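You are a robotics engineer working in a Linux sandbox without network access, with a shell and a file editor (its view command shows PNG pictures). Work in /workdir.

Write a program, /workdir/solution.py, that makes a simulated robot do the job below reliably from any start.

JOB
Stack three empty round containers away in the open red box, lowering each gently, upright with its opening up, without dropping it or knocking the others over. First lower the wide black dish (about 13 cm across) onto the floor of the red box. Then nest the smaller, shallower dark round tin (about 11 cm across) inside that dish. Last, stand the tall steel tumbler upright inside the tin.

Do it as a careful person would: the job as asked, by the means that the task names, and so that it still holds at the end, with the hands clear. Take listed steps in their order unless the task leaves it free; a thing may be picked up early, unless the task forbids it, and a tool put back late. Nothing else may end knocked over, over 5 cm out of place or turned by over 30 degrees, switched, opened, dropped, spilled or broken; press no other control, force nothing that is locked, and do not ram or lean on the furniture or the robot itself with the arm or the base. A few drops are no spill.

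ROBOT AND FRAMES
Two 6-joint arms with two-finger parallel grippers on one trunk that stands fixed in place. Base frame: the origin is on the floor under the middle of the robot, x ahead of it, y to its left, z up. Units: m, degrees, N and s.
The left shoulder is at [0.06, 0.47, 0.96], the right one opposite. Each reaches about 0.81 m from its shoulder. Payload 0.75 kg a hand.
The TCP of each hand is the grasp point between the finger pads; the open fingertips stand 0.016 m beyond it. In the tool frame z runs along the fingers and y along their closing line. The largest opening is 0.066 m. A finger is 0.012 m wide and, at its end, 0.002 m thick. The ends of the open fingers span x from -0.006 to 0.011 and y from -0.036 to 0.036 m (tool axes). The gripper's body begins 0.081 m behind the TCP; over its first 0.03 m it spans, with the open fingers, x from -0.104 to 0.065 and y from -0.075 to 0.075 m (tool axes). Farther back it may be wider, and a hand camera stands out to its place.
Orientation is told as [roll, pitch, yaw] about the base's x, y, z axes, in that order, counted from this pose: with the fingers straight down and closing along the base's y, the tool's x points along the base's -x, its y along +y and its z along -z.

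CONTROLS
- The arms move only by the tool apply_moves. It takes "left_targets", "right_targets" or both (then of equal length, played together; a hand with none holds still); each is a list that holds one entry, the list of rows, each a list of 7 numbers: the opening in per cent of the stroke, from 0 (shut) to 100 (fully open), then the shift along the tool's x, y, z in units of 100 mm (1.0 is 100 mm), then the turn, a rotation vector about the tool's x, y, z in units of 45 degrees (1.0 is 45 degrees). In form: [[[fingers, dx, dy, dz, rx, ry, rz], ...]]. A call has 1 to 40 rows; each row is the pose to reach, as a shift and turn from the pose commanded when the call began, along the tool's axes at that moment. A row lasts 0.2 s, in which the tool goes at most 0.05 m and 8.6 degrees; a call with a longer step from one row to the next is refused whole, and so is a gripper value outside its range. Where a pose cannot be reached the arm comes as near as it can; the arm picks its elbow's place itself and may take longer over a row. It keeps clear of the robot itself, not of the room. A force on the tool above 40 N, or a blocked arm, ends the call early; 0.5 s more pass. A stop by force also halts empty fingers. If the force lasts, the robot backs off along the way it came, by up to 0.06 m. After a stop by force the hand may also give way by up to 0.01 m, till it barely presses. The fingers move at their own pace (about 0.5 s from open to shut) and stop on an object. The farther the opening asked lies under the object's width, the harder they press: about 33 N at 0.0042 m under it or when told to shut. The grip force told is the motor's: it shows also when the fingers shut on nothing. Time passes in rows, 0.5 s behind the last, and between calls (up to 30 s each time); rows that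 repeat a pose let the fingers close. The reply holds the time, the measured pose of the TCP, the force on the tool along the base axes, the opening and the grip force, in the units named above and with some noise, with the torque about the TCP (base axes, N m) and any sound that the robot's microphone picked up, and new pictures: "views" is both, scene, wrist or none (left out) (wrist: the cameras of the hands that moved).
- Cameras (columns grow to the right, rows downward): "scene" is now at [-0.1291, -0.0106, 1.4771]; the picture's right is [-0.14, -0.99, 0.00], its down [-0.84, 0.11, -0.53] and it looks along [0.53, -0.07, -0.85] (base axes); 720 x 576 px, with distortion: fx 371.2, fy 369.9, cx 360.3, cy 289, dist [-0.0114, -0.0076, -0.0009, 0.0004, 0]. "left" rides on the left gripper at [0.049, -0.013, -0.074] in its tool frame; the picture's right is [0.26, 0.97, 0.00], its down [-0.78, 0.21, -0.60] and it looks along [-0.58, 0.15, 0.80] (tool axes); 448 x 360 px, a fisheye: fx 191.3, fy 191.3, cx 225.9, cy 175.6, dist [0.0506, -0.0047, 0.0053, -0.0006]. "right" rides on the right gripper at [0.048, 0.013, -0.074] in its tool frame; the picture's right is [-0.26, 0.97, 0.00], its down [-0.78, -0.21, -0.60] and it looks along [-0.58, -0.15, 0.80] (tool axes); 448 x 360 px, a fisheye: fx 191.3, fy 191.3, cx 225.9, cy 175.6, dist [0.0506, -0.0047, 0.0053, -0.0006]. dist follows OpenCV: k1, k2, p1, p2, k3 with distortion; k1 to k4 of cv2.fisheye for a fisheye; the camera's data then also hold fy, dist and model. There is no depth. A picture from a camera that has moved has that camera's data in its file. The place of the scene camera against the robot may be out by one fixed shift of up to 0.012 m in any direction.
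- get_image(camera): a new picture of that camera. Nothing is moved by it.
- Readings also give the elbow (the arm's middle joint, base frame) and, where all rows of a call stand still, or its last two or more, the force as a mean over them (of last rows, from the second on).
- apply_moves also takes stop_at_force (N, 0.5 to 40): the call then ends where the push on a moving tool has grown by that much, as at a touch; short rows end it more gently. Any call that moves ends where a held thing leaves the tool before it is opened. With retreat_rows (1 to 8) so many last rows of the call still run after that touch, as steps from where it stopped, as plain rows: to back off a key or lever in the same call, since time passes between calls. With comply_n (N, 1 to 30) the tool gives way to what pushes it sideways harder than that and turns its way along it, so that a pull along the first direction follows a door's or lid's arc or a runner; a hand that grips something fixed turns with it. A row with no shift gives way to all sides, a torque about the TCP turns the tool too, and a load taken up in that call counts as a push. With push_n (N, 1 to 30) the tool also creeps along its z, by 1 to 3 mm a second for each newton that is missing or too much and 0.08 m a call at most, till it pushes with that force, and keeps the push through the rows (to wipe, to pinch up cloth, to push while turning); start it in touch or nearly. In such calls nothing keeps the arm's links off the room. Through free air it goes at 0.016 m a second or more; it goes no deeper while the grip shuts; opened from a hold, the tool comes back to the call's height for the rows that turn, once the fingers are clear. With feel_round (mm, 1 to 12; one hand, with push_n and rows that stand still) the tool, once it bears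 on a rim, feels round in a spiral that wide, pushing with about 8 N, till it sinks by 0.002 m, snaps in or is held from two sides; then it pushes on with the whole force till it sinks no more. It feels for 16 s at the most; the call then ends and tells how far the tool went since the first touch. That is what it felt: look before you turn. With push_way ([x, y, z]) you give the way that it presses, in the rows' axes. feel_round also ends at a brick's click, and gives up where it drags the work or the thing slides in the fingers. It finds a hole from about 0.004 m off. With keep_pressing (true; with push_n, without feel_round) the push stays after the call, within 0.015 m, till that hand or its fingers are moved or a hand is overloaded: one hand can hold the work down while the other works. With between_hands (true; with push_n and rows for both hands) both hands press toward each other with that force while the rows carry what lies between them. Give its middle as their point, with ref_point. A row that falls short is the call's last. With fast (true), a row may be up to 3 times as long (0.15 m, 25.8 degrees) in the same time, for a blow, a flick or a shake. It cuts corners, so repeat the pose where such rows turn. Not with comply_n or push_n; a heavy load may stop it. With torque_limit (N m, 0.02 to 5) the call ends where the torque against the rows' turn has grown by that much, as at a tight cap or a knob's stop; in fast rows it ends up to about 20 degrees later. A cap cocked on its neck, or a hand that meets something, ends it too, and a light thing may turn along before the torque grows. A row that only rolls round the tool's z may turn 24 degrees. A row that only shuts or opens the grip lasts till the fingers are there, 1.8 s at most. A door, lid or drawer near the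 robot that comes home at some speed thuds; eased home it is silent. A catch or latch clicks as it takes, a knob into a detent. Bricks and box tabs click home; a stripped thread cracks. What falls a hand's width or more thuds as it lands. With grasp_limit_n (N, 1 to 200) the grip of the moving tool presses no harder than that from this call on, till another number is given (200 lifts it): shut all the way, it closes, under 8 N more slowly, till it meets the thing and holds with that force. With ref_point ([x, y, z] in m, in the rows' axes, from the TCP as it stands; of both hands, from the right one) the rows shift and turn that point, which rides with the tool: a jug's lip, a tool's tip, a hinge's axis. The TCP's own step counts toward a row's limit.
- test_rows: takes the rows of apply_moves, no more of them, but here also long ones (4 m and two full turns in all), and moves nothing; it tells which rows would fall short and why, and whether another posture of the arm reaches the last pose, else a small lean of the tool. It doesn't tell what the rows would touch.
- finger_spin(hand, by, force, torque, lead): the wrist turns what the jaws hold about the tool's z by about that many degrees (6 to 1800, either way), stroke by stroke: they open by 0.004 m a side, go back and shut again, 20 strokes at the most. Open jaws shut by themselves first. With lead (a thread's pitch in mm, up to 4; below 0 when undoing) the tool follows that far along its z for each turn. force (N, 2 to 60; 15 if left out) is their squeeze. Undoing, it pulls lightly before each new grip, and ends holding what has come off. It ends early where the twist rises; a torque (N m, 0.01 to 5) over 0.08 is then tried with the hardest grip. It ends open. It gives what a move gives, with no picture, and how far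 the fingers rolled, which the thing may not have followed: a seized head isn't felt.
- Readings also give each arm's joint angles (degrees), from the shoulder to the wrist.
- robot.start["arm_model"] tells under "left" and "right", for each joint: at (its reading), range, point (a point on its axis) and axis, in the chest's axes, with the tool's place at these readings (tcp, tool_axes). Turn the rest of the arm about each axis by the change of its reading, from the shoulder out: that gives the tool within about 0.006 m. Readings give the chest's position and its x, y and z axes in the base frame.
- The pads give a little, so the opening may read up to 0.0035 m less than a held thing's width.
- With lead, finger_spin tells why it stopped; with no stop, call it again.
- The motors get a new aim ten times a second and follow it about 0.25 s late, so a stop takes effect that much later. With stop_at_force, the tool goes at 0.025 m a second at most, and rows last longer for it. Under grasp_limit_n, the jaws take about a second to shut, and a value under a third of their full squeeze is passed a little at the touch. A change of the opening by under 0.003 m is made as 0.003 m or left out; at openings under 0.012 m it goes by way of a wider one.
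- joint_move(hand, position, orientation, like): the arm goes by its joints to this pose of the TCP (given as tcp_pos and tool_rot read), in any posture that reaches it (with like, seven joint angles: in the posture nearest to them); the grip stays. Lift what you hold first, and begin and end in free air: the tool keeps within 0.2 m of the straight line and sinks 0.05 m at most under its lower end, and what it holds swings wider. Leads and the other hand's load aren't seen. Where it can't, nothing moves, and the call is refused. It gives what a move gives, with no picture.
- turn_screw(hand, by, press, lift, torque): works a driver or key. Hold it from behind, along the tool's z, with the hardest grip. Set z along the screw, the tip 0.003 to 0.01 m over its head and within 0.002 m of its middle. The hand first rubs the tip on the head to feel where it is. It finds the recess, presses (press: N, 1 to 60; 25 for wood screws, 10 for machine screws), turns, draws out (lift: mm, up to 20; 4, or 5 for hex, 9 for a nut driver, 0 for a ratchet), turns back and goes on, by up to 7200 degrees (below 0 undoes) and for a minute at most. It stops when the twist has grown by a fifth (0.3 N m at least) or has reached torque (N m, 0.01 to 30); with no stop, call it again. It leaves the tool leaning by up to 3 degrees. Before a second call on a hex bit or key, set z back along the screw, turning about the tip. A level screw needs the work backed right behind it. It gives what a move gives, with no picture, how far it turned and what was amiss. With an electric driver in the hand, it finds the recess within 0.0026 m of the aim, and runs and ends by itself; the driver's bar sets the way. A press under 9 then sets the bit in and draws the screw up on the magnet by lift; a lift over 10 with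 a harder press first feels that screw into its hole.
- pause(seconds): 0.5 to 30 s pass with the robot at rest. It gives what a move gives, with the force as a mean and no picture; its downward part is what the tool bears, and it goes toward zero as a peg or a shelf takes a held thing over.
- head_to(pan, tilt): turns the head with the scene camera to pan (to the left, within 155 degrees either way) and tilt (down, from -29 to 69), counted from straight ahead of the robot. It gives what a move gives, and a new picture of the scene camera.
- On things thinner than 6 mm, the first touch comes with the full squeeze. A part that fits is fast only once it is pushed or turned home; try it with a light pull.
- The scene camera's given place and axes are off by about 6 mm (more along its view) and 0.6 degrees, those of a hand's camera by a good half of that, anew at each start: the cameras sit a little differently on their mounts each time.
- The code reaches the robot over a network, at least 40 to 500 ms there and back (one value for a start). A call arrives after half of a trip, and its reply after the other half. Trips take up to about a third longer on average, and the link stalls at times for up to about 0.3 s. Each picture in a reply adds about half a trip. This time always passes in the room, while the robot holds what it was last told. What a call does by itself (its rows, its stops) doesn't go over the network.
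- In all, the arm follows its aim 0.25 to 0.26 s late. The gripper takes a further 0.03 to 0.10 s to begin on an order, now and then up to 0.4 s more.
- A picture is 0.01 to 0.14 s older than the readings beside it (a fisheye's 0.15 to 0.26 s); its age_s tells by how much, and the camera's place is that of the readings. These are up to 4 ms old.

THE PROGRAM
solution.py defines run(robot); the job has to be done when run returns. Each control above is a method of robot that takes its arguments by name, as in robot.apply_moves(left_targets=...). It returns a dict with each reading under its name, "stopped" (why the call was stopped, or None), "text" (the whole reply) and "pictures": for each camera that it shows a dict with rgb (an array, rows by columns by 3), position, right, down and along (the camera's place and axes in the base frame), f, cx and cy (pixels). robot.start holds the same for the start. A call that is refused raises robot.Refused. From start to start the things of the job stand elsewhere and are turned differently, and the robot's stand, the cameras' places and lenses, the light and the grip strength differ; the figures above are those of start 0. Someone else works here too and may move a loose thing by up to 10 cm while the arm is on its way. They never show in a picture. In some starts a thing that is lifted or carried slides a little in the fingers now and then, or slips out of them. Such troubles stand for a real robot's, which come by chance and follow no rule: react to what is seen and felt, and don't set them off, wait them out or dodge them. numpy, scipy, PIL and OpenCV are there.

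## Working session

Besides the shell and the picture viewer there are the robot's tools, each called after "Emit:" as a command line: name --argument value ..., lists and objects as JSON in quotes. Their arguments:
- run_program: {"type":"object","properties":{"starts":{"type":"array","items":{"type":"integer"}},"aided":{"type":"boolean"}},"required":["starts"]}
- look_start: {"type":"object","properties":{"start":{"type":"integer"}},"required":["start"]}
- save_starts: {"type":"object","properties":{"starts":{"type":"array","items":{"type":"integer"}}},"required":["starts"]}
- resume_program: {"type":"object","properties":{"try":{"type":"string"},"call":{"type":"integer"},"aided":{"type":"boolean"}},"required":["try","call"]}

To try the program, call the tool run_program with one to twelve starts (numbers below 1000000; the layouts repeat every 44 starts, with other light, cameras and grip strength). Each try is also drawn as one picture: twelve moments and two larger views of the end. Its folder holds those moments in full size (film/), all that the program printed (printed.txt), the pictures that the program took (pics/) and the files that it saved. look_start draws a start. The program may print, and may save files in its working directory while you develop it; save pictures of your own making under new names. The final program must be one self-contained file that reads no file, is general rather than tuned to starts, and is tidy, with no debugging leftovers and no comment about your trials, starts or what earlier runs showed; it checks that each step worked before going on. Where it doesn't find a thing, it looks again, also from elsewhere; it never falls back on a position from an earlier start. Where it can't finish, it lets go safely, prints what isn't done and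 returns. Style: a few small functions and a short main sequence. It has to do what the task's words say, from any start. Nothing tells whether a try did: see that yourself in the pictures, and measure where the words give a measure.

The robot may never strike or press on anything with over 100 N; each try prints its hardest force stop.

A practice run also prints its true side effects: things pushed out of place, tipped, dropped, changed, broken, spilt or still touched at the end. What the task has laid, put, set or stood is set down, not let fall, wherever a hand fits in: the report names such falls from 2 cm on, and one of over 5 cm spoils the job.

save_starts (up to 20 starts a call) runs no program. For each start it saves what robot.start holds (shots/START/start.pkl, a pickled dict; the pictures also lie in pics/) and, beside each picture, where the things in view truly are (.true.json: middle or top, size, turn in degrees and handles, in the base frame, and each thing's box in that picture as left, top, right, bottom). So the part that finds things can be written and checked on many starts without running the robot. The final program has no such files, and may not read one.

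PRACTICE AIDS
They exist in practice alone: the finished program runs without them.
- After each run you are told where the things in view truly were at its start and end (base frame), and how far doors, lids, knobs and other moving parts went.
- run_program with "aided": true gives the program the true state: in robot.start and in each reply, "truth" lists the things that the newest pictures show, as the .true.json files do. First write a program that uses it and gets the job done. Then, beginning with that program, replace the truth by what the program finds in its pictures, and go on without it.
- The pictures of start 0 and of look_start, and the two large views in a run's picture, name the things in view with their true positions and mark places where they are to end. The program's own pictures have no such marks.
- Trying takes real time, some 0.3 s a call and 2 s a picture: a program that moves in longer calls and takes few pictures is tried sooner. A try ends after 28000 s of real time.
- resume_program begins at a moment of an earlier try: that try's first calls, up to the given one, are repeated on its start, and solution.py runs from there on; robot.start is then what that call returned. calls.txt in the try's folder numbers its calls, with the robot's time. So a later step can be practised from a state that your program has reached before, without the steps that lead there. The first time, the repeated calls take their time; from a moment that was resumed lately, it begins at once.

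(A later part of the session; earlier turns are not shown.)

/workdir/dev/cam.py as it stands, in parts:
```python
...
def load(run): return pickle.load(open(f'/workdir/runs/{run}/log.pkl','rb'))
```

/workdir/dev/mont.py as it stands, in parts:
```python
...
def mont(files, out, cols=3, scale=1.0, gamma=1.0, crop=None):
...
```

```bash
cd /workdir; ls; ls dev runs; cat dev/exp_lib.py; cat dev/cam.py
```

```text
dev
pics
runs
shots
solution.py
start0
view
dev:
a1.py
a2.py
a3.py
boxcal.py
cam.py
e1.py
e2.py
e3.py
e4.py
e5.py
e6.py
exp_lib.py
fr.npy
fr.py
kin.py
mont.py
plan0.py
plan1.py

runs:
004_start0
005_start0
006_start0
007_start8
008_start100
008_start101
008_start102
008_start103
008_start104
008_start105
008_start106
008_start107
008_start108
008_start109
008_start110
009_start0
import pickle, numpy as np, cv2
from scipy.spatial.transform import Rotation as Rot
R0 = np.diag([-1., 1., -1.])
def rpy2R(r): return Rot.from_euler('xyz', r, degrees=True).as_matrix() @ R0
def R2rpy(R): return Rot.from_matrix(R @ R0).as_euler('xyz', degrees=True)
def rv(ax, deg): return Rot.from_rotvec(np.array(ax) * np.radians(deg)).as_matrix()
LOG = []
class Bot:
    def __init__(s, robot):
        s.r = robot; s.last = dict(robot.start); s.grip = {'left': 100, 'right': 100}; s.cmd = {}
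        LOG.append(('start', robot.start))
    def note(s, tag, rep):
        rep = dict(rep); rep['cmd'] = dict(s.cmd); s.last.update(rep); LOG.append((tag, rep)); return rep
    def pose(s, h): return np.array(s.last[h + '_tcp_pos']), rpy2R(s.last[h + '_tool_rot'])
    def jm(s, h, p, R):
        rep = s.r.joint_move(hand=h, position=[float(v) for v in p], orientation=[float(v) for v in R2rpy(R)])
        s.cmd[h] = (np.array(p, float), R); return s.note('jm', rep)
    def to(s, h, p, R, grip=None, step=0.04, hold=0, tag='to', **kw):
        p0, Rc = s.cmd[h]
        if grip is not None: s.grip[h] = grip
        dt, wt = Rc.T @ (np.array(p) - p0), Rot.from_matrix(Rc.T @ R).as_rotvec()
        n = int(max(1, np.ceil(np.linalg.norm(dt) / step), np.ceil(np.degrees(np.linalg.norm(wt)) / 8)))
        rows = [[s.grip[h], *(dt * k / n * 10), *(np.degrees(wt) * k / n / 45)] for k in range(1, n + 1)]
        rows += [rows[-1]] * hold
        rep = s.r.apply_moves(**{h + '_targets': [[[float(v) for v in r] for r in rows]]}, **kw)
        s.cmd[h] = (np.array(p, float), R)
        return s.note(tag, rep)
    def go(s, h, p, R, **kw):
        pm, Rm = s.pose(h); pc, Rc = s.cmd[h]
        return s.to(h, pc + np.array(p) - pm, R @ Rm.T @ Rc, **kw)
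    def stay(s, h, **kw): return s.to(h, *s.cmd[h], **kw)
    def pic(s, cam, tag): return s.note(tag, s.r.get_image(camera=cam))
    def tr(s, name):
        for t in s.last['truth']:
            if t['name'] == name: return t
    def show(s, tag, h, *names):
        L = s.last
        print(tag, 'tcp', L[h + '_tcp_pos'], L[h + '_tool_rot'], 'F', L[h + '_force'], 'w', L[h + '_grip_width'], L[h + '_finger_force'], L['stopped'], *[(n[-4:], s.tr(n)['centre'], 'tilt', s.tr(n)['tilt']) for n in names if s.tr(n)])
def dump():
    pickle.dump(LOG, open('log.pkl', 'wb'))
D, B, T, U = 'black parts dish', 'scrap box', 'round tin', 'steel tumbler'
import numpy as np, cv2, pickle
from scipy.spatial.transform import Rotation as Rot
R0 = np.diag([-1., 1., -1.])
def rpy2R(r): return Rot.from_euler('xyz', r, degrees=True).as_matrix() @ R0
def axes(p): return np.column_stack([p['right'], p['down'], p['along']])
def proj_c(p, Q):
    Q=np.asarray(Q,float); k = p['dist']
    if p['model'] == 'fisheye':
        r = np.hypot(Q[...,0], Q[...,1]); t = np.arctan2(r, Q[...,2])
        s = t*(1+k[0]*t**2+k[1]*t**4+k[2]*t**6+k[3]*t**8)/np.maximum(r,1e-9)
        x, y = Q[...,0]*s, Q[...,1]*s
    else:
        a, b = Q[...,0]/Q[...,2], Q[...,1]/Q[...,2]; r2=a*a+b*b
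        s = 1+k[0]*r2+k[1]*r2**2+k[4]*r2**3
        x = a*s+2*k[2]*a*b+k[3]*(r2+2*a*a); y = b*s+k[2]*(r2+2*b*b)+2*k[3]*a*b
    return np.stack([p['cx']+p['f']*x, p['cy']+p['fy']*y], -1)
def proj(p, P): return proj_c(p, (np.asarray(P)-p['position']) @ axes(p))
def load(run): return pickle.load(open(f'/workdir/runs/{run}/log.pkl','rb'))
```

```bash
cd /workdir; cat dev/plan0.py; cat dev/plan1.py; cat dev/fr.py; cat dev/mont.py
```

```text
import numpy as np, json, itertools
from scipy.spatial.transform import Rotation as Rot
def layout(s):
    t={}
    for c in ['left','right','scene']:
        for x in json.load(open(f'/workdir/shots/{s}/pics/000_{c}.true.json'))['things']: t[x['name']]=x
    return {k:np.array(t[n]['centre'][:2]) for k,n in (('dish','black parts dish'),('tin','round tin'),('tum','steel tumbler'),('box','scrap box'))}, t['scrap box']['yaw']-90
SH={'L':np.array([.06,.47,.96]),'R':np.array([.06,-.47,.96])}
def grip_pts(g=0.01):
    P=[]
    for z,hx,oy in ((-.012,.014,.013),(-.03,.021,.02),(-.05,.028,.027),(-.07,.021,.027)):
        P+=[(x,s*(oy+g/2),z) for x in(-hx,0,hx) for s in(-1,1)]
    P+=[(x,y,-.081) for x in(-.021,-.007,.007,.021) for y in np.linspace(-.075,.075,16)]
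    P+=[(x,y,-.105) for x in(-.025,.025) for y in np.linspace(-.075,.075,6)]
    P+=[(x,y,z) for x,z in((-.04,-.09),(-.05,-.118),(-.06,-.118),(-.07,-.115),(-.08,-.11),(-.092,-.105),(-.104,-.099),(-.118,-.135)) for y in(-.022,0,.022)]
    P+=[(x,y,z) for x,z in((.035,-.083),(.045,-.077),(.055,-.072),(.066,-.085)) for y in(-.026,0,.026)]
    return np.array(P)
WALLS=np.array([[0,.0715,.1175,.003,.125],[0,-.0715,.1175,.003,.125],[-.110,0,.0075,.075,.125],[.1145,0,.003,.075,.07],[.1155,.068,.002,.007,.125],[.1155,-.068,.002,.007,.125]])
def wall_clear(P):
    d=np.abs(P[...,None,:2]-WALLS[:,:2])-WALLS[:,2:4]; dz=P[...,None,2]-.75-WALLS[:,4]
    q=np.concatenate([d,dz[...,None]],-1)
    return (np.linalg.norm(np.maximum(q,0),axis=-1)+np.minimum(q.max(-1),0)).min((-1,-2))
def pose(c,r,zr,az,flip,tilt,lean,depth):
    # y along outward radial
    R=Rot.from_euler('ZXY',np.column_stack([az-90,-lean,tilt]),degrees=True).as_matrix()@np.diag([-1.,1,-1])
    R=R*np.stack([flip,flip,np.ones_like(flip)],-1)[:,None,:]
    a=np.radians(az); rim=np.column_stack([c[...,0]+r*np.cos(a),c[...,1]+r*np.sin(a),zr+0*a])
    return rim+R[:,:,2]*(depth-.016)[:,None],R
if __name__=='__main__':
    G=grip_pts()
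    for name,r,zr,h,leans,depths in (('dish',.065,.80,.046,(11,5,0,-4),(.013,.018)),('tin',.053,.788,.032,(0,-4,-8),(.013,.018))):
        g=np.array(list(itertools.product((-.025,-.012,0,.012,.025,.032),np.r_[np.arange(-40,41,10),np.arange(140,221,10)],(1,-1),(-20,-15,-10,-5,0,5,10,15,20),leans,depths)),float)
        u,az,fl,t,le,de=g.T
        c=np.column_stack([u-(0.004*np.cos(np.radians(az)) if name=='tin' else 0),0*u])
        p,R=pose(c,r,zr,az,fl,t,le,de)
        cl=wall_clear(p[:,None]+np.einsum('nij,kj->nki',R,G))
        w=p-.2*R[:,:,2]
        print(name)
        out=[]
        for s in range(44):
            o,yaw=layout(s); Rb=Rot.from_euler('z',yaw,degrees=True).as_matrix(); W=w@Rb.T+np.r_[o['box'],0]
            row=f'{s:2d} box {o["box"]} front {((yaw+180)%360-180):5.0f} '; best=9
            for arm in 'LR':
                lo=np.linalg.norm(W-SH[arm],axis=1); hi=np.linalg.norm(W+[0,0,.885+h-zr]-SH[arm],axis=1)
                ok=cl>=.004
                simple=ok&(t==0)&(le==leans[0])&(de>.015)
                i=np.where(ok)[0][np.argmin(hi[ok])]; best=min(best,hi[simple].min())
                if hi[i]<.64: row+=f'| {arm} simple {hi[simple].min():.3f} best {hi[i]:.3f} lo {lo[i]:.3f} {g[i]} '
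            if best>.585: print(row)
import numpy as np, json, itertools, time, sys
from scipy.spatial.transform import Rotation as Rot
from plan0 import layout, grip_pts, WALLS, SH
np.set_printoptions(suppress=True,linewidth=200,precision=3)
G=grip_pts()
KIND={'dish':dict(r=.065,h=.046,flare=11,depths=(.022,.014)),'tin':dict(r=.053,h=.032,flare=0,depths=(.019,.013)),'tum':dict(r=.036,h=.114,flare=4,depths=(.025,))}
L1,L2,L3=.3059,.3,.2
def ik(p,R,sh):
    w=p-L3*R[...,2]-sh; d=np.linalg.norm(w,axis=-1); psi=np.arctan2(w[...,1],w[...,0])
    beta=np.arccos(w[...,2]/d)+np.arccos(np.clip((L2**2+d*d-L1**2)/(2*L2*d),-1,1))
    c,s,cb,sb=np.cos(psi),np.sin(psi),np.cos(beta),np.sin(beta)
    f=np.stack([c*sb,s*sb,cb],-1)
    m=np.einsum('...i,...ij->...j',f,R)
    return d,np.degrees(np.arccos(np.clip(m[...,2],-1,1))),np.degrees(np.arctan2(m[...,1],-m[...,0]))
def options(k):
    K=KIND[k]
    grips=np.array(list(itertools.product((1,-1),range(-35,36,5),K['depths'])),float)
    st=np.array(list(itertools.product(range(0,360,15),(0,5,11) if k=='dish' else (0,5))),float)
    fl,t,de=[np.repeat(v,len(st)) for v in grips.T]; az,dr=[np.tile(v,len(grips)) for v in st.T]
    return grips,st,fl,t,de,az,dr
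def costs(k,spots,zb,world,yaw0=0,inbox=False):
    K=KIND[k]; grips,st,fl,t,de,az,dr=options(k); az=az+yaw0
    R=Rot.from_euler('ZXY',np.column_stack([az-90,dr-K['flare'],t]),degrees=True).as_matrix()@np.diag([-1.,1,-1])
    R=R*np.stack([fl,fl,np.ones_like(fl)],-1)[:,None,:]
    a=np.radians(az); off=np.column_stack([K['r']*np.cos(a),K['r']*np.sin(a),zb+K['h']+0*a])+R[:,:,2]*(de-.016)[:,None]
    pts=(off[:,None]+np.einsum('nij,kj->nki',R,G if inbox or k!='x' else G)).astype(np.float32)
    out=[];arg=[];info=[]
    bc,yaw=world['box']; c,s=np.cos(np.radians(yaw)),np.sin(np.radians(yaw))
    for sp in spots:
        p=off+[*sp,0]; C=[]
        for arm in 'LR':
            d0,b0,s0=ik(p,R,SH[arm]); d1,b1,s1=ik(p+[0,0,.893-zb],R,SH[arm])
            d=np.maximum(d0,d1)
            C.append(np.where((d<.597)&(np.minimum(b0,b1)>22)&(np.maximum(b0,b1)<120)&(np.maximum(abs(s0),abs(s1))<165),(np.maximum(d-.565,0)/.03)**2,np.inf))
        C=np.array(C); ok=np.isfinite(C).any(0)
        P=pts[ok]+np.array([*sp,0],np.float32); x,y,z=P[...,0]-bc[0],P[...,1]-bc[1],P[...,2]-.75
        u,v=c*x+s*y,c*y-s*x; cl=z.min(1)
        for wu,wv,hu,hv,h in (WALLS if inbox else [(0,0,.1175,.075,.125)]):
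            q=np.maximum(abs(u-wu)-hu,0)**2+np.maximum(abs(v-wv)-hv,0)**2+np.maximum(z-h,0)**2; cl=np.minimum(cl,np.sqrt(q.min(1)))
        for n,cc in world['cups'].items():
            if n!=k: cl=np.minimum(cl,np.sqrt((np.maximum(np.hypot(P[...,0]-cc[0],P[...,1]-cc[1])-KIND[n]['r'],0)**2+np.maximum(z-KIND[n]['h'],0)**2).min(1)))
        lo,hi=(.002,.010) if inbox else (.006,.02)
        full=np.zeros(len(ok)); full[ok]=cl
        C+=np.where(full>lo,2*(np.maximum(hi-full,0)/(hi-lo))**2,np.inf)+(dr/(11 if k=='dish' else 7))**2+.5*(t/20)**2+.5*(de<.015)
        C=C.reshape(2*len(grips),len(st)); out.append(C.min(1)); arg.append(C.argmin(1)); info.append(full.reshape(len(grips),-1))
    return np.array(out),np.array(arg),info,grips,st
def free_spots(k,world):
    r=KIND[k]['r']; bc,yaw=world['box']; c,s=np.cos(np.radians(yaw)),np.sin(np.radians(yaw)); S=[]
    for x in np.arange(world['edge']+r+.012,.56,.025):
        for y in np.arange(-.3,.301,.02):
            u,v=c*(x-bc[0])+s*(y-bc[1]),c*(y-bc[1])-s*(x-bc[0])
            if np.hypot(max(abs(u)-.1175,0),max(abs(v)-.075,0))<r+.02: continue
            if any(np.hypot(x-cc[0],y-cc[1])<r+KIND[n]['r']+.025 for n,cc in world['cups'].items() if n!=k): continue
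            if max(np.hypot(x-.06,y-.47),np.hypot(x-.06,y+.47))<.78: S.append((x,y))
    return np.array(S+[(2,2)])
if __name__=='__main__':
  for s in range(44):
    o,yaw=layout(s); t0=time.time()
    edge=min(min(o[k][0]-KIND[k]['r'] for k in KIND),o['box'][0]-.11*abs(np.cos(np.radians(yaw)))-.07*abs(np.sin(np.radians(yaw))),.33)
    world={'box':(o['box'],yaw),'cups':{k:o[k] for k in KIND},'edge':edge}
    ax=np.array([np.cos(np.radians(yaw)),np.sin(np.radians(yaw))]); US=(-.025,-.012,0,.012,.025,.032); res={}
    for k,zb in (('dish',.754),('tin',.756),('tum',.758)):
        A=costs(k,[o[k]],.75,world); Z=costs(k,[o['box']+u*ax for u in US],zb,world,yaw,True); S=free_spots(k,world); M=costs(k,S,.75,world)
        grips,st=A[3:]; n=len(grips); rows=[]
        def desc(X,i,g): return f'az{st[X[1][i,g],0]:.0f} dr{st[X[1][i,g],1]:.0f} cl{1000*X[2][i][g%n,X[1][i,g]]:.0f}'
        def gd(g): return f'{"LR"[g//n]} t{grips[g%n,1]:.0f} d{grips[g%n,2]*1000:.0f}'
        for i,u in enumerate(US):
            d=A[0][0]+Z[0][i]; g=d.argmin(); best=(d[g],f'{gd(g)} [{desc(A,0,g)} > {desc(Z,i,g)}]')
            a=A[0][0]+M[0]; b=M[0]+Z[0][i]; tot=a.min(1)+b.min(1)+3; j=tot.argmin()
            if tot[j]<best[0]: best=(tot[j],f'{gd(a[j].argmin())} via {S[j]} {gd(b[j].argmin())} [{desc(M,j,b[j].argmin())} > {desc(Z,i,b[j].argmin())}]')
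            rows.append(best)
        res[k]=rows; del world['cups'][k]
    i=np.argmin([sum(res[k][i][0] for k in res) for i in range(len(US))])
    print(s,'u',US[i],' | '.join(f'{k} {res[k][i][0]:.1f} {res[k][i][1] if res[k][i][0]>2 else res[k][i][1][:1]}' for k in res),flush=True)
from cam import *
import glob
np.set_printoptions(linewidth=200,suppress=True,precision=2)
SH={'left':np.array([.06,.47,.96]),'right':np.array([.06,-.47,.96])}
L1,L2,L3=.3059,.3,.1997
def joints(p,R,sh):
    w=p-L3*R[:,2]-sh; d=np.linalg.norm(w); dn=np.arccos(w[2]/d)
    a=dn-np.arccos(np.clip((L1*L1+d*d-L2*L2)/(2*L1*d),-1,1)); b=dn+np.arccos(np.clip((L2*L2+d*d-L1*L1)/(2*L2*d),-1,1)); psi=np.arctan2(w[1],w[0])
    M=Rot.from_euler('ZY',[psi,b]).as_matrix().T@R
    return np.degrees(np.r_[psi,a,b-a,Rot.from_matrix(M).as_euler('ZYZ')])
rows=[]
for k,f in enumerate(sorted(glob.glob('/workdir/runs/008_*/log.pkl'))):
    L=pickle.load(open(f,'rb')); prev={}
    for t,r in L[1:]:
        bad=[x for x in r if 'reach' in x]
        if bad or r['stopped']: print(f[-18:-8],t,bad,r['stopped'])
        for h,c in r['cmd'].items():
            if h+'_tcp_pos' not in r: continue
            q=joints(np.array(r[h+'_tcp_pos']),rpy2R(r[h+'_tool_rot']),SH[h]); qc=joints(*c,SH[h])
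            if h in prev and not np.allclose(prev[h][0],qc) and t!='jm' and not bad: rows.append(np.r_[k,h=='left',q,qc-q,q-prev[h][1],t.startswith('low')])
            prev[h]=(qc,q)
X=np.array(rows); np.save('fr.npy',X)
q,e,dq=X[:,2:8],X[:,8:14],X[:,14:20]
a=np.radians(q[:,1]); b=np.radians(q[:,1]+q[:,2]); 
F=np.column_stack([np.ones(len(X)),np.sin(a),np.sin(b)])
for j in range(6):
    for s in(1,-1):
        m=(s*dq[:,j]>.7)&(np.abs(e[:,j])<6)
        c=np.linalg.lstsq(F[m],e[m,j],rcond=None)[0]; res=e[m,j]-F[m]@c
        print(j,s,m.sum(),'mean',e[m,j].mean().round(2),'sd',e[m,j].std().round(2),'coef',c,'res',res.std().round(2), 'by start',np.array([res[X[m,0]==k].mean() for k in range(11) if (X[m,0]==k).any()]) if j in(1,2) else '')
import matplotlib; matplotlib.use('Agg'); import matplotlib.pyplot as plt
fig,ax=plt.subplots(2,3,figsize=(15,8))
for j,A in enumerate(ax.ravel()): A.scatter(np.arcsinh(dq[:,j]*2),e[:,j].clip(-4,4),c=np.sin(a)*L1+np.sin(b)*L2,s=8); A.grid(); A.set_title(str(j))
plt.tight_layout(); plt.savefig('/workdir/view/a.png',dpi=80)
import sys, cv2, numpy as np
def mont(files, out, cols=3, scale=1.0, gamma=1.0, crop=None):
    ims=[]
    for f in files:
        im=cv2.imread(f) if isinstance(f,str) else f
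        if crop: im=im[crop[1]:crop[3],crop[0]:crop[2]]
        im=(255*(im/255.)**gamma).astype(np.uint8)
        im=cv2.resize(im,None,fx=scale,fy=scale,interpolation=cv2.INTER_CUBIC)
        if isinstance(f,str): cv2.putText(im,f.split('/')[-1][:-4],(3,14),0,0.5,(0,255,255),1)
        ims.append(im)
    h=max(i.shape[0] for i in ims); w=max(i.shape[1] for i in ims)
    ims=[cv2.copyMakeBorder(i,0,h-i.shape[0],0,w-i.shape[1],0) for i in ims]
    while len(ims)%cols: ims.append(np.zeros_like(ims[0]))
    cv2.imwrite(out,np.vstack([np.hstack(ims[i:i+cols]) for i in range(0,len(ims),cols)]))
if __name__=='__main__':
    import argparse
    a=argparse.ArgumentParser(); a.add_argument('files',nargs='+'); a.add_argument('-o',default='/workdir/view/a.png'); a.add_argument('-c',type=int,default=3); a.add_argument('-s',type=float,default=1); a.add_argument('-g',type=float,default=1); a.add_argument('--crop',type=int,nargs=4)
    a=a.parse_args(); mont(a.files,a.o,a.c,a.s,a.g,a.crop)
```

View /workdir/start0/pics/000_scene.png

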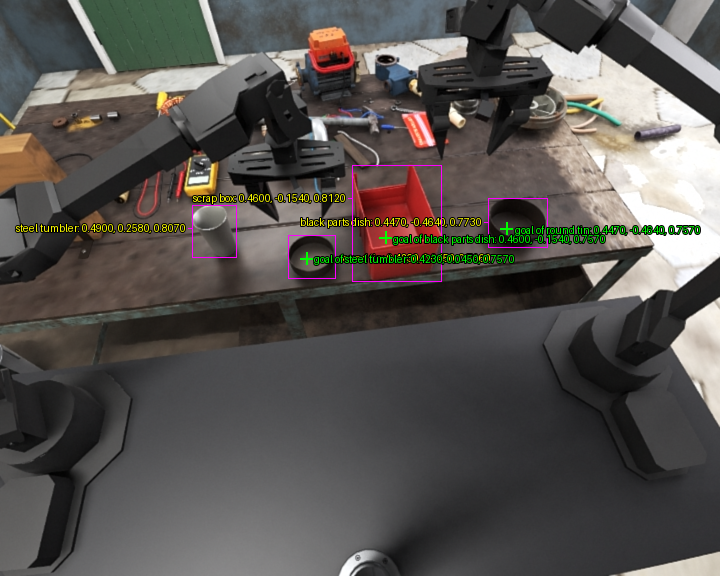

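```bash
cd /workdir; ls runs/008_start100 runs/008_start100/pics; cat dev/e5.py; cat dev/e6.py; cat runs/009_start0/printed.txt | head -60
```

```text
runs/008_start100:
calls.txt
film
film.png
log.pkl
pics
printed.txt
solution.py

runs/008_start100/pics:
000_left.json
000_left.png
000_right.json
000_right.png
000_scene.json
000_scene.png
003_scene.json
003_scene.png
005_right.json
005_right.png
006_right.json
006_right.png
018_left.json
018_left.png
019_left.json
019_left.png
030_left.json
030_left.png
031_left.json
031_left.png
def run(robot):
    b = Bot(robot)
    rng = np.random.default_rng(int(abs(robot.start['pictures']['scene']['position'][0]) * 1e6 + robot.start['pictures']['scene']['f'] * 100))
    SH = {'left': np.array([.06, .47, .96]), 'right': np.array([.06, -.47, .96])}
    park = {'left': [0.28, 0.58, 1.08], 'right': [0.28, -0.58, 1.08]}
    def rehome(h): b.jm(h, park[h], rpy2R([0, 0, 0]))
    try:
        rehome('left'); rehome('right')
        b.note('survey', robot.head_to(pan=0, tilt=48))
        tr = {t['name']: t for t in b.last['truth']}
        for name, r, top, flare in ((D, .065, .796, 11), (T, .053, .782, 0), (U, .036, .864, 4), (B, 0.03, .89, 0)):
            c = np.array(tr[name]['centre']); h = 'left' if c[1] > 0 else 'right'
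            for _ in range(300):
                az = rng.uniform(0, 360) if name != B else tr[B]['yaw'] - 90 + rng.choice([0, 180])
                tilt = rng.choice([0, 0, 0, rng.uniform(-30, 30)]) if name != B else 0
                R = Rot.from_euler('ZXY', [az - 90, -flare, tilt], degrees=True).as_matrix() @ R0
                f = rng.choice([1, -1]); R = R * [f, f, 1]
                p = np.array([c[0] + r * np.cos(np.radians(az)), c[1] + r * np.sin(np.radians(az)), top + .045])
                w = p + [0, 0, .07] - .2 * R[:, 2] - SH[h]
                yaw = R2rpy(R)[2]; psi = np.degrees(np.arctan2(w[1], w[0]))
                low = p + (np.array([[0, .075, -.081], [0, -.075, -.081], [-.104, 0, -.1], [.06, 0, -.073]]) @ R.T)
                if .33 < np.linalg.norm(w) < .595 and abs(yaw - psi) < 150 and low[:, 2].min() > .895 and abs(yaw) < 170 and R[:2, 2] @ w[:2] / np.linalg.norm(w[:2]) < np.linalg.norm(w) - .15: break
            else:
                continue
            hi = np.array([p[0], p[1], max(p[2] + .07, 0.96) if name != B else p[2] + .05])
            b.jm(h, hi, R)
            b.to(h, hi - [0, 0, .02], R, grip=100, hold=1, views='wrist', tag='high ' + name)
            b.to(h, p, R, grip=50, hold=2, views='wrist', tag='low ' + name)
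            b.to(h, p + [0, 0, .04], R, grip=100, hold=1); b.to(h, p + [0, 0, .05], R, hold=1)
            b.to(h, p + [-.03, 0, .05], R, hold=1); b.to(h, p + [-.03, -np.sign(c[1]) * -.02, .05], R, hold=1); b.to(h, p + [0, 0, .05], R, hold=1)
            b.to(h, hi, R)
            if name != T or np.sign(tr[U]['centre'][1]) != np.sign(c[1]): rehome(h)
    finally:
        dump()
def run(robot):
    b = Bot(robot)
    try:
        R = rpy2R([0, 0, 40]); p = np.array([0.45, -0.15, 1.0])
        b.jm('left', [0.28, 0.58, 1.08], rpy2R([0, 0, 0])); b.jm('right', p, R)
        def pr(t):
            pm, Rm = b.pose('right'); print(t, np.round((pm - p) * 1000, 1).tolist(), np.round(R2rpy(Rm) - [0, 0, 40], 1).tolist(), b.last['time_s'])
        for d in (-30, -33, -36, -39, -42, -45, -46, -47, -48, -49): b.to('right', p + [0, 0, d / 1000], R); pr(d)
        for s in (0.5, 2, 8): b.note('p', robot.pause(seconds=s)); pr('pause')
        for d in (-44, -39, -34, -29, -24, -19, -14, -9, 30): b.to('right', p + [0, 0, d / 1000], R); pr(d)
        for s in (0.5, 2, 8): b.note('p', robot.pause(seconds=s)); pr('pause')
        b.to('right', p + [0, 0, -.04], R, step=0.04); pr('fast -40'); b.note('p', robot.pause(seconds=1)); pr('pause')
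        b.to('right', p + [0, 0, .03], R); b.to('right', p + [0, 0, -.04], R, step=0.005); pr('slow -40'); b.note('p', robot.pause(seconds=1)); pr('pause')
    finally:
        dump()
-30 [-1.6, -0.3, -34.0] [-0.1, 0.7, -0.1] 5.7
-33 [-1.2, 0.2, -37.5] [-0.1, 0.7, -0.2] 6.8
-36 [-1.1, -0.2, -40.3] [-0.1, 0.7, -0.2] 8.0
-39 [-0.8, 0.3, -42.5] [-0.1, 0.6, -0.1] 9.1
-42 [-1.7, -0.5, -46.8] [0.0, 0.8, -0.1] 10.4
-45 [-1.1, 0.0, -48.2] [0.0, 0.6, -0.1] 11.6
-46 [-1.1, -0.1, -50.0] [0.0, 0.7, -0.1] 12.7
-47 [-1.3, -0.3, -50.6] [0.0, 0.7, -0.2] 13.9
-48 [-1.3, -0.4, -52.1] [0.0, 0.9, -0.2] 15.1
-49 [-0.7, -0.2, -53.1] [0.0, 0.7, -0.2] 16.3
pause [-0.7, -0.4, -53.6] [0.0, 0.8, -0.2] 17.9
pause [-1.0, -0.8, -54.5] [0.0, 0.9, -0.2] 21.0
pause [-0.7, -1.4, -56.0] [0.0, 1.0, -0.2] 29.9
-44 [-1.7, -2.1, -55.9] [0.0, 1.4, -0.2] 31.1
-39 [-1.4, -1.9, -50.8] [0.0, 1.5, -0.3] 32.3
-34 [-1.5, -2.2, -47.9] [0.0, 1.6, -0.3] 33.5
-29 [-1.8, -2.6, -44.2] [-0.0, 1.9, -0.2] 34.7
-24 [-1.5, -2.2, -39.6] [-0.0, 1.9, -0.2] 35.9
-19 [-1.5, -2.3, -35.4] [0.0, 2.0, -0.2] 37.1
-14 [-0.8, -1.9, -27.9] [-0.0, 1.9, -0.2] 38.3
-9 [-0.8, -1.5, -23.7] [-0.0, 1.9, -0.2] 39.6
30 [-0.6, -2.5, 17.9] [0.0, 1.5, -0.2] 40.8
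pause [-0.3, -2.5, 20.0] [0.0, 1.4, -0.2] 42.3
pause [0.0, -2.5, 20.5] [-0.0, 1.3, -0.2] 45.2
pause [0.2, -2.6, 21.1] [0.0, 1.3, -0.3] 54.2
fast -40 [-0.5, -4.4, -51.7] [0.0, 1.8, -0.2] 55.7
pause [-0.8, -4.7, -53.4] [0.0, 1.8, -0.2] 57.7
slow -40 [-0.8, -1.9, -50.4] [-0.0, 1.4, -0.1] 63.0
pause [-1.0, -2.1, -50.9] [0.0, 1.5, -0.1] 65.0
```

```bash
cd /workdir; python3 dev/mont.py runs/008_start10[0-5]/pics/003_scene.png -c 2 -s 1.3 --crop 80 110 640 400
```

```text
(no output)
```

View /workdir/view/a.png

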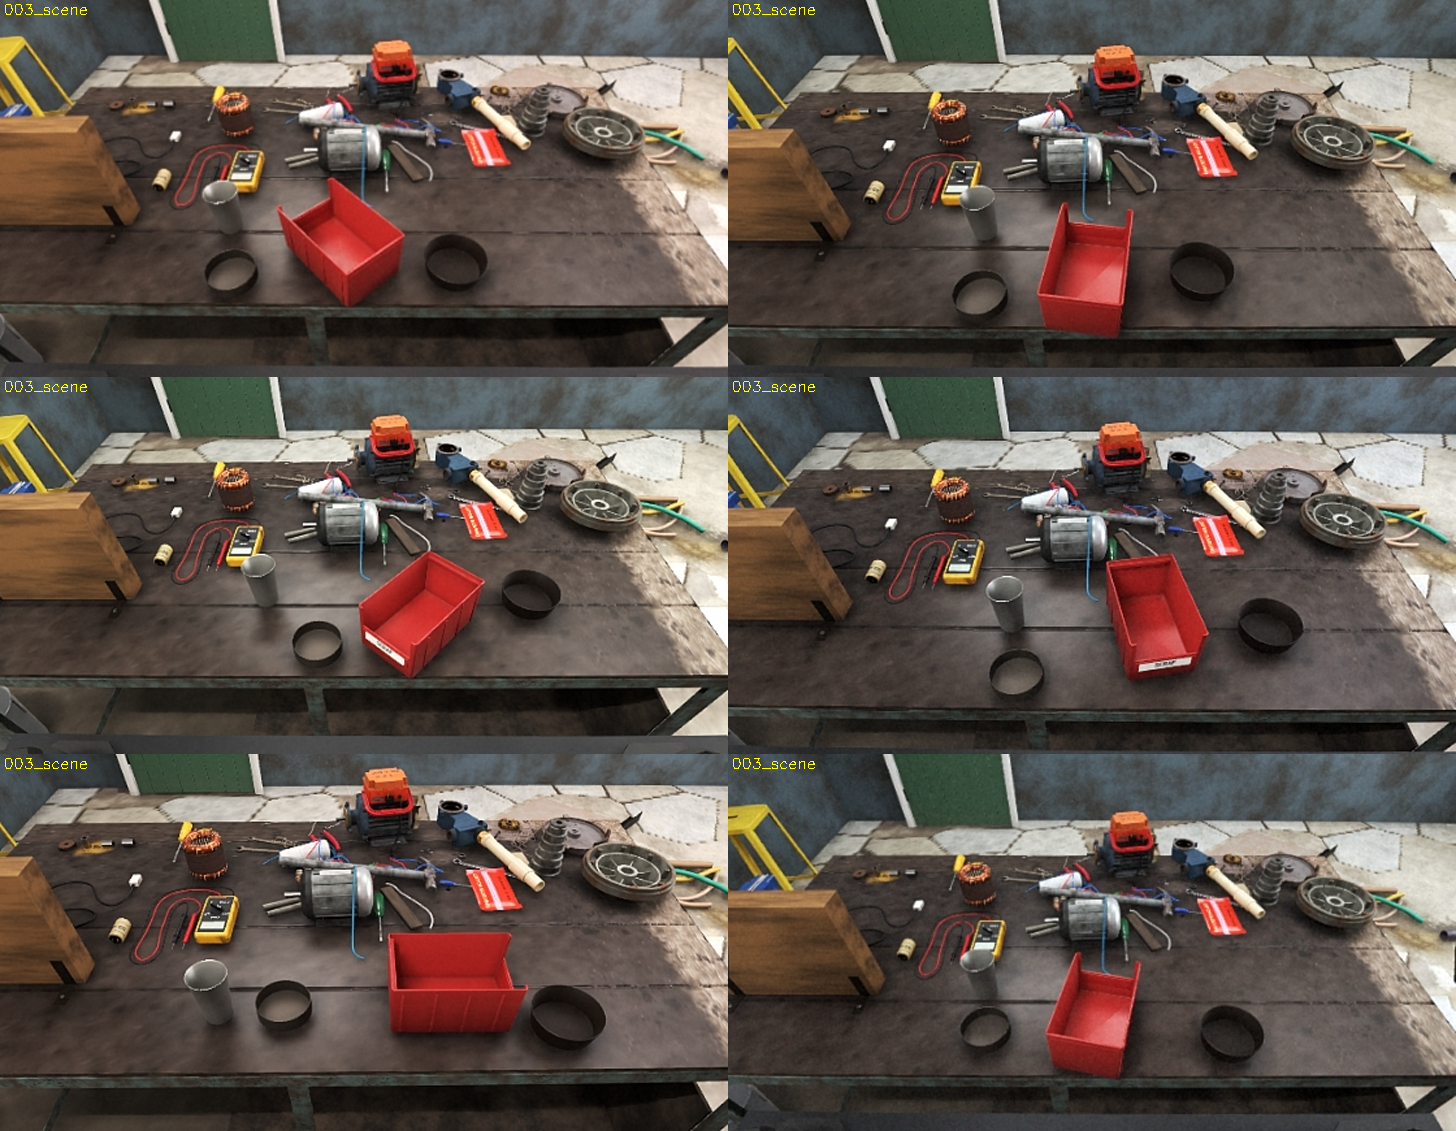

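```bash
cd /workdir/dev; cat > v0.py <<'E'
from cam import *
from mont import mont
import sys
ims=[]
for s in (101,102,103):
    L=load(f'008_start{s}')
    for t,r in L:
        if t.startswith('low'):
            for c,p in r['pictures'].items():
                im=p['rgb'][...,::-1].copy(); cv2.putText(im,f'{s} {t}',(3,14),0,.5,(0,255,255),1); ims.append(im)
mont(ims,'/workdir/view/a.png',4,0.9)
E
python3 v0.py
```

```text
(no output)
```

View /workdir/view/a.png

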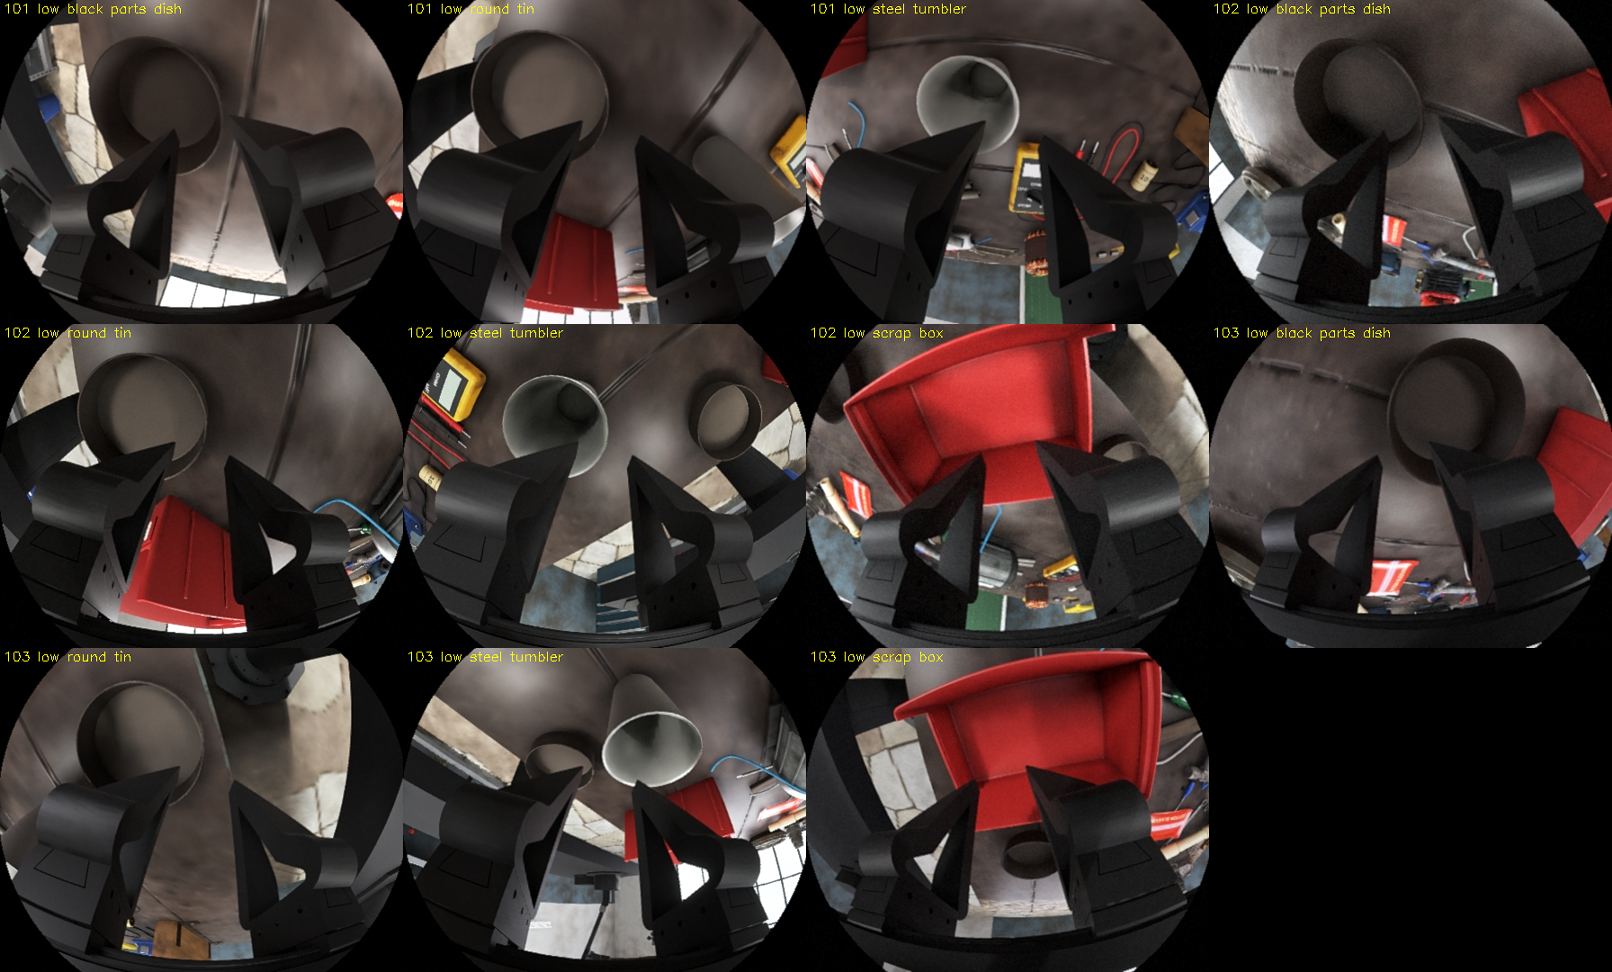

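```bash
cd /workdir/dev; cat > v0.py <<'E'
from cam import *
from mont import mont
import sys
ims=[]
for run in ('006_start0','007_start8'):
    L=load(run)
    for t,r in L[1:]:
        for c,p in r.get('pictures',{}).items():
            if c!='scene' and (run[2]=='6' or t.startswith('lift')):
                im=p['rgb'][...,::-1].copy(); cv2.putText(im,f'{t} {r[c+"_tcp_pos"][2]}',(3,14),0,.5,(0,255,255),1); ims.append(im)
print(len(ims))
ims=ims[:5]+ims[-7:] if len(ims)>12 else ims
mont(ims,'/workdir/view/a.png',4,0.9)
E
python3 v0.py
```

```text
31
```

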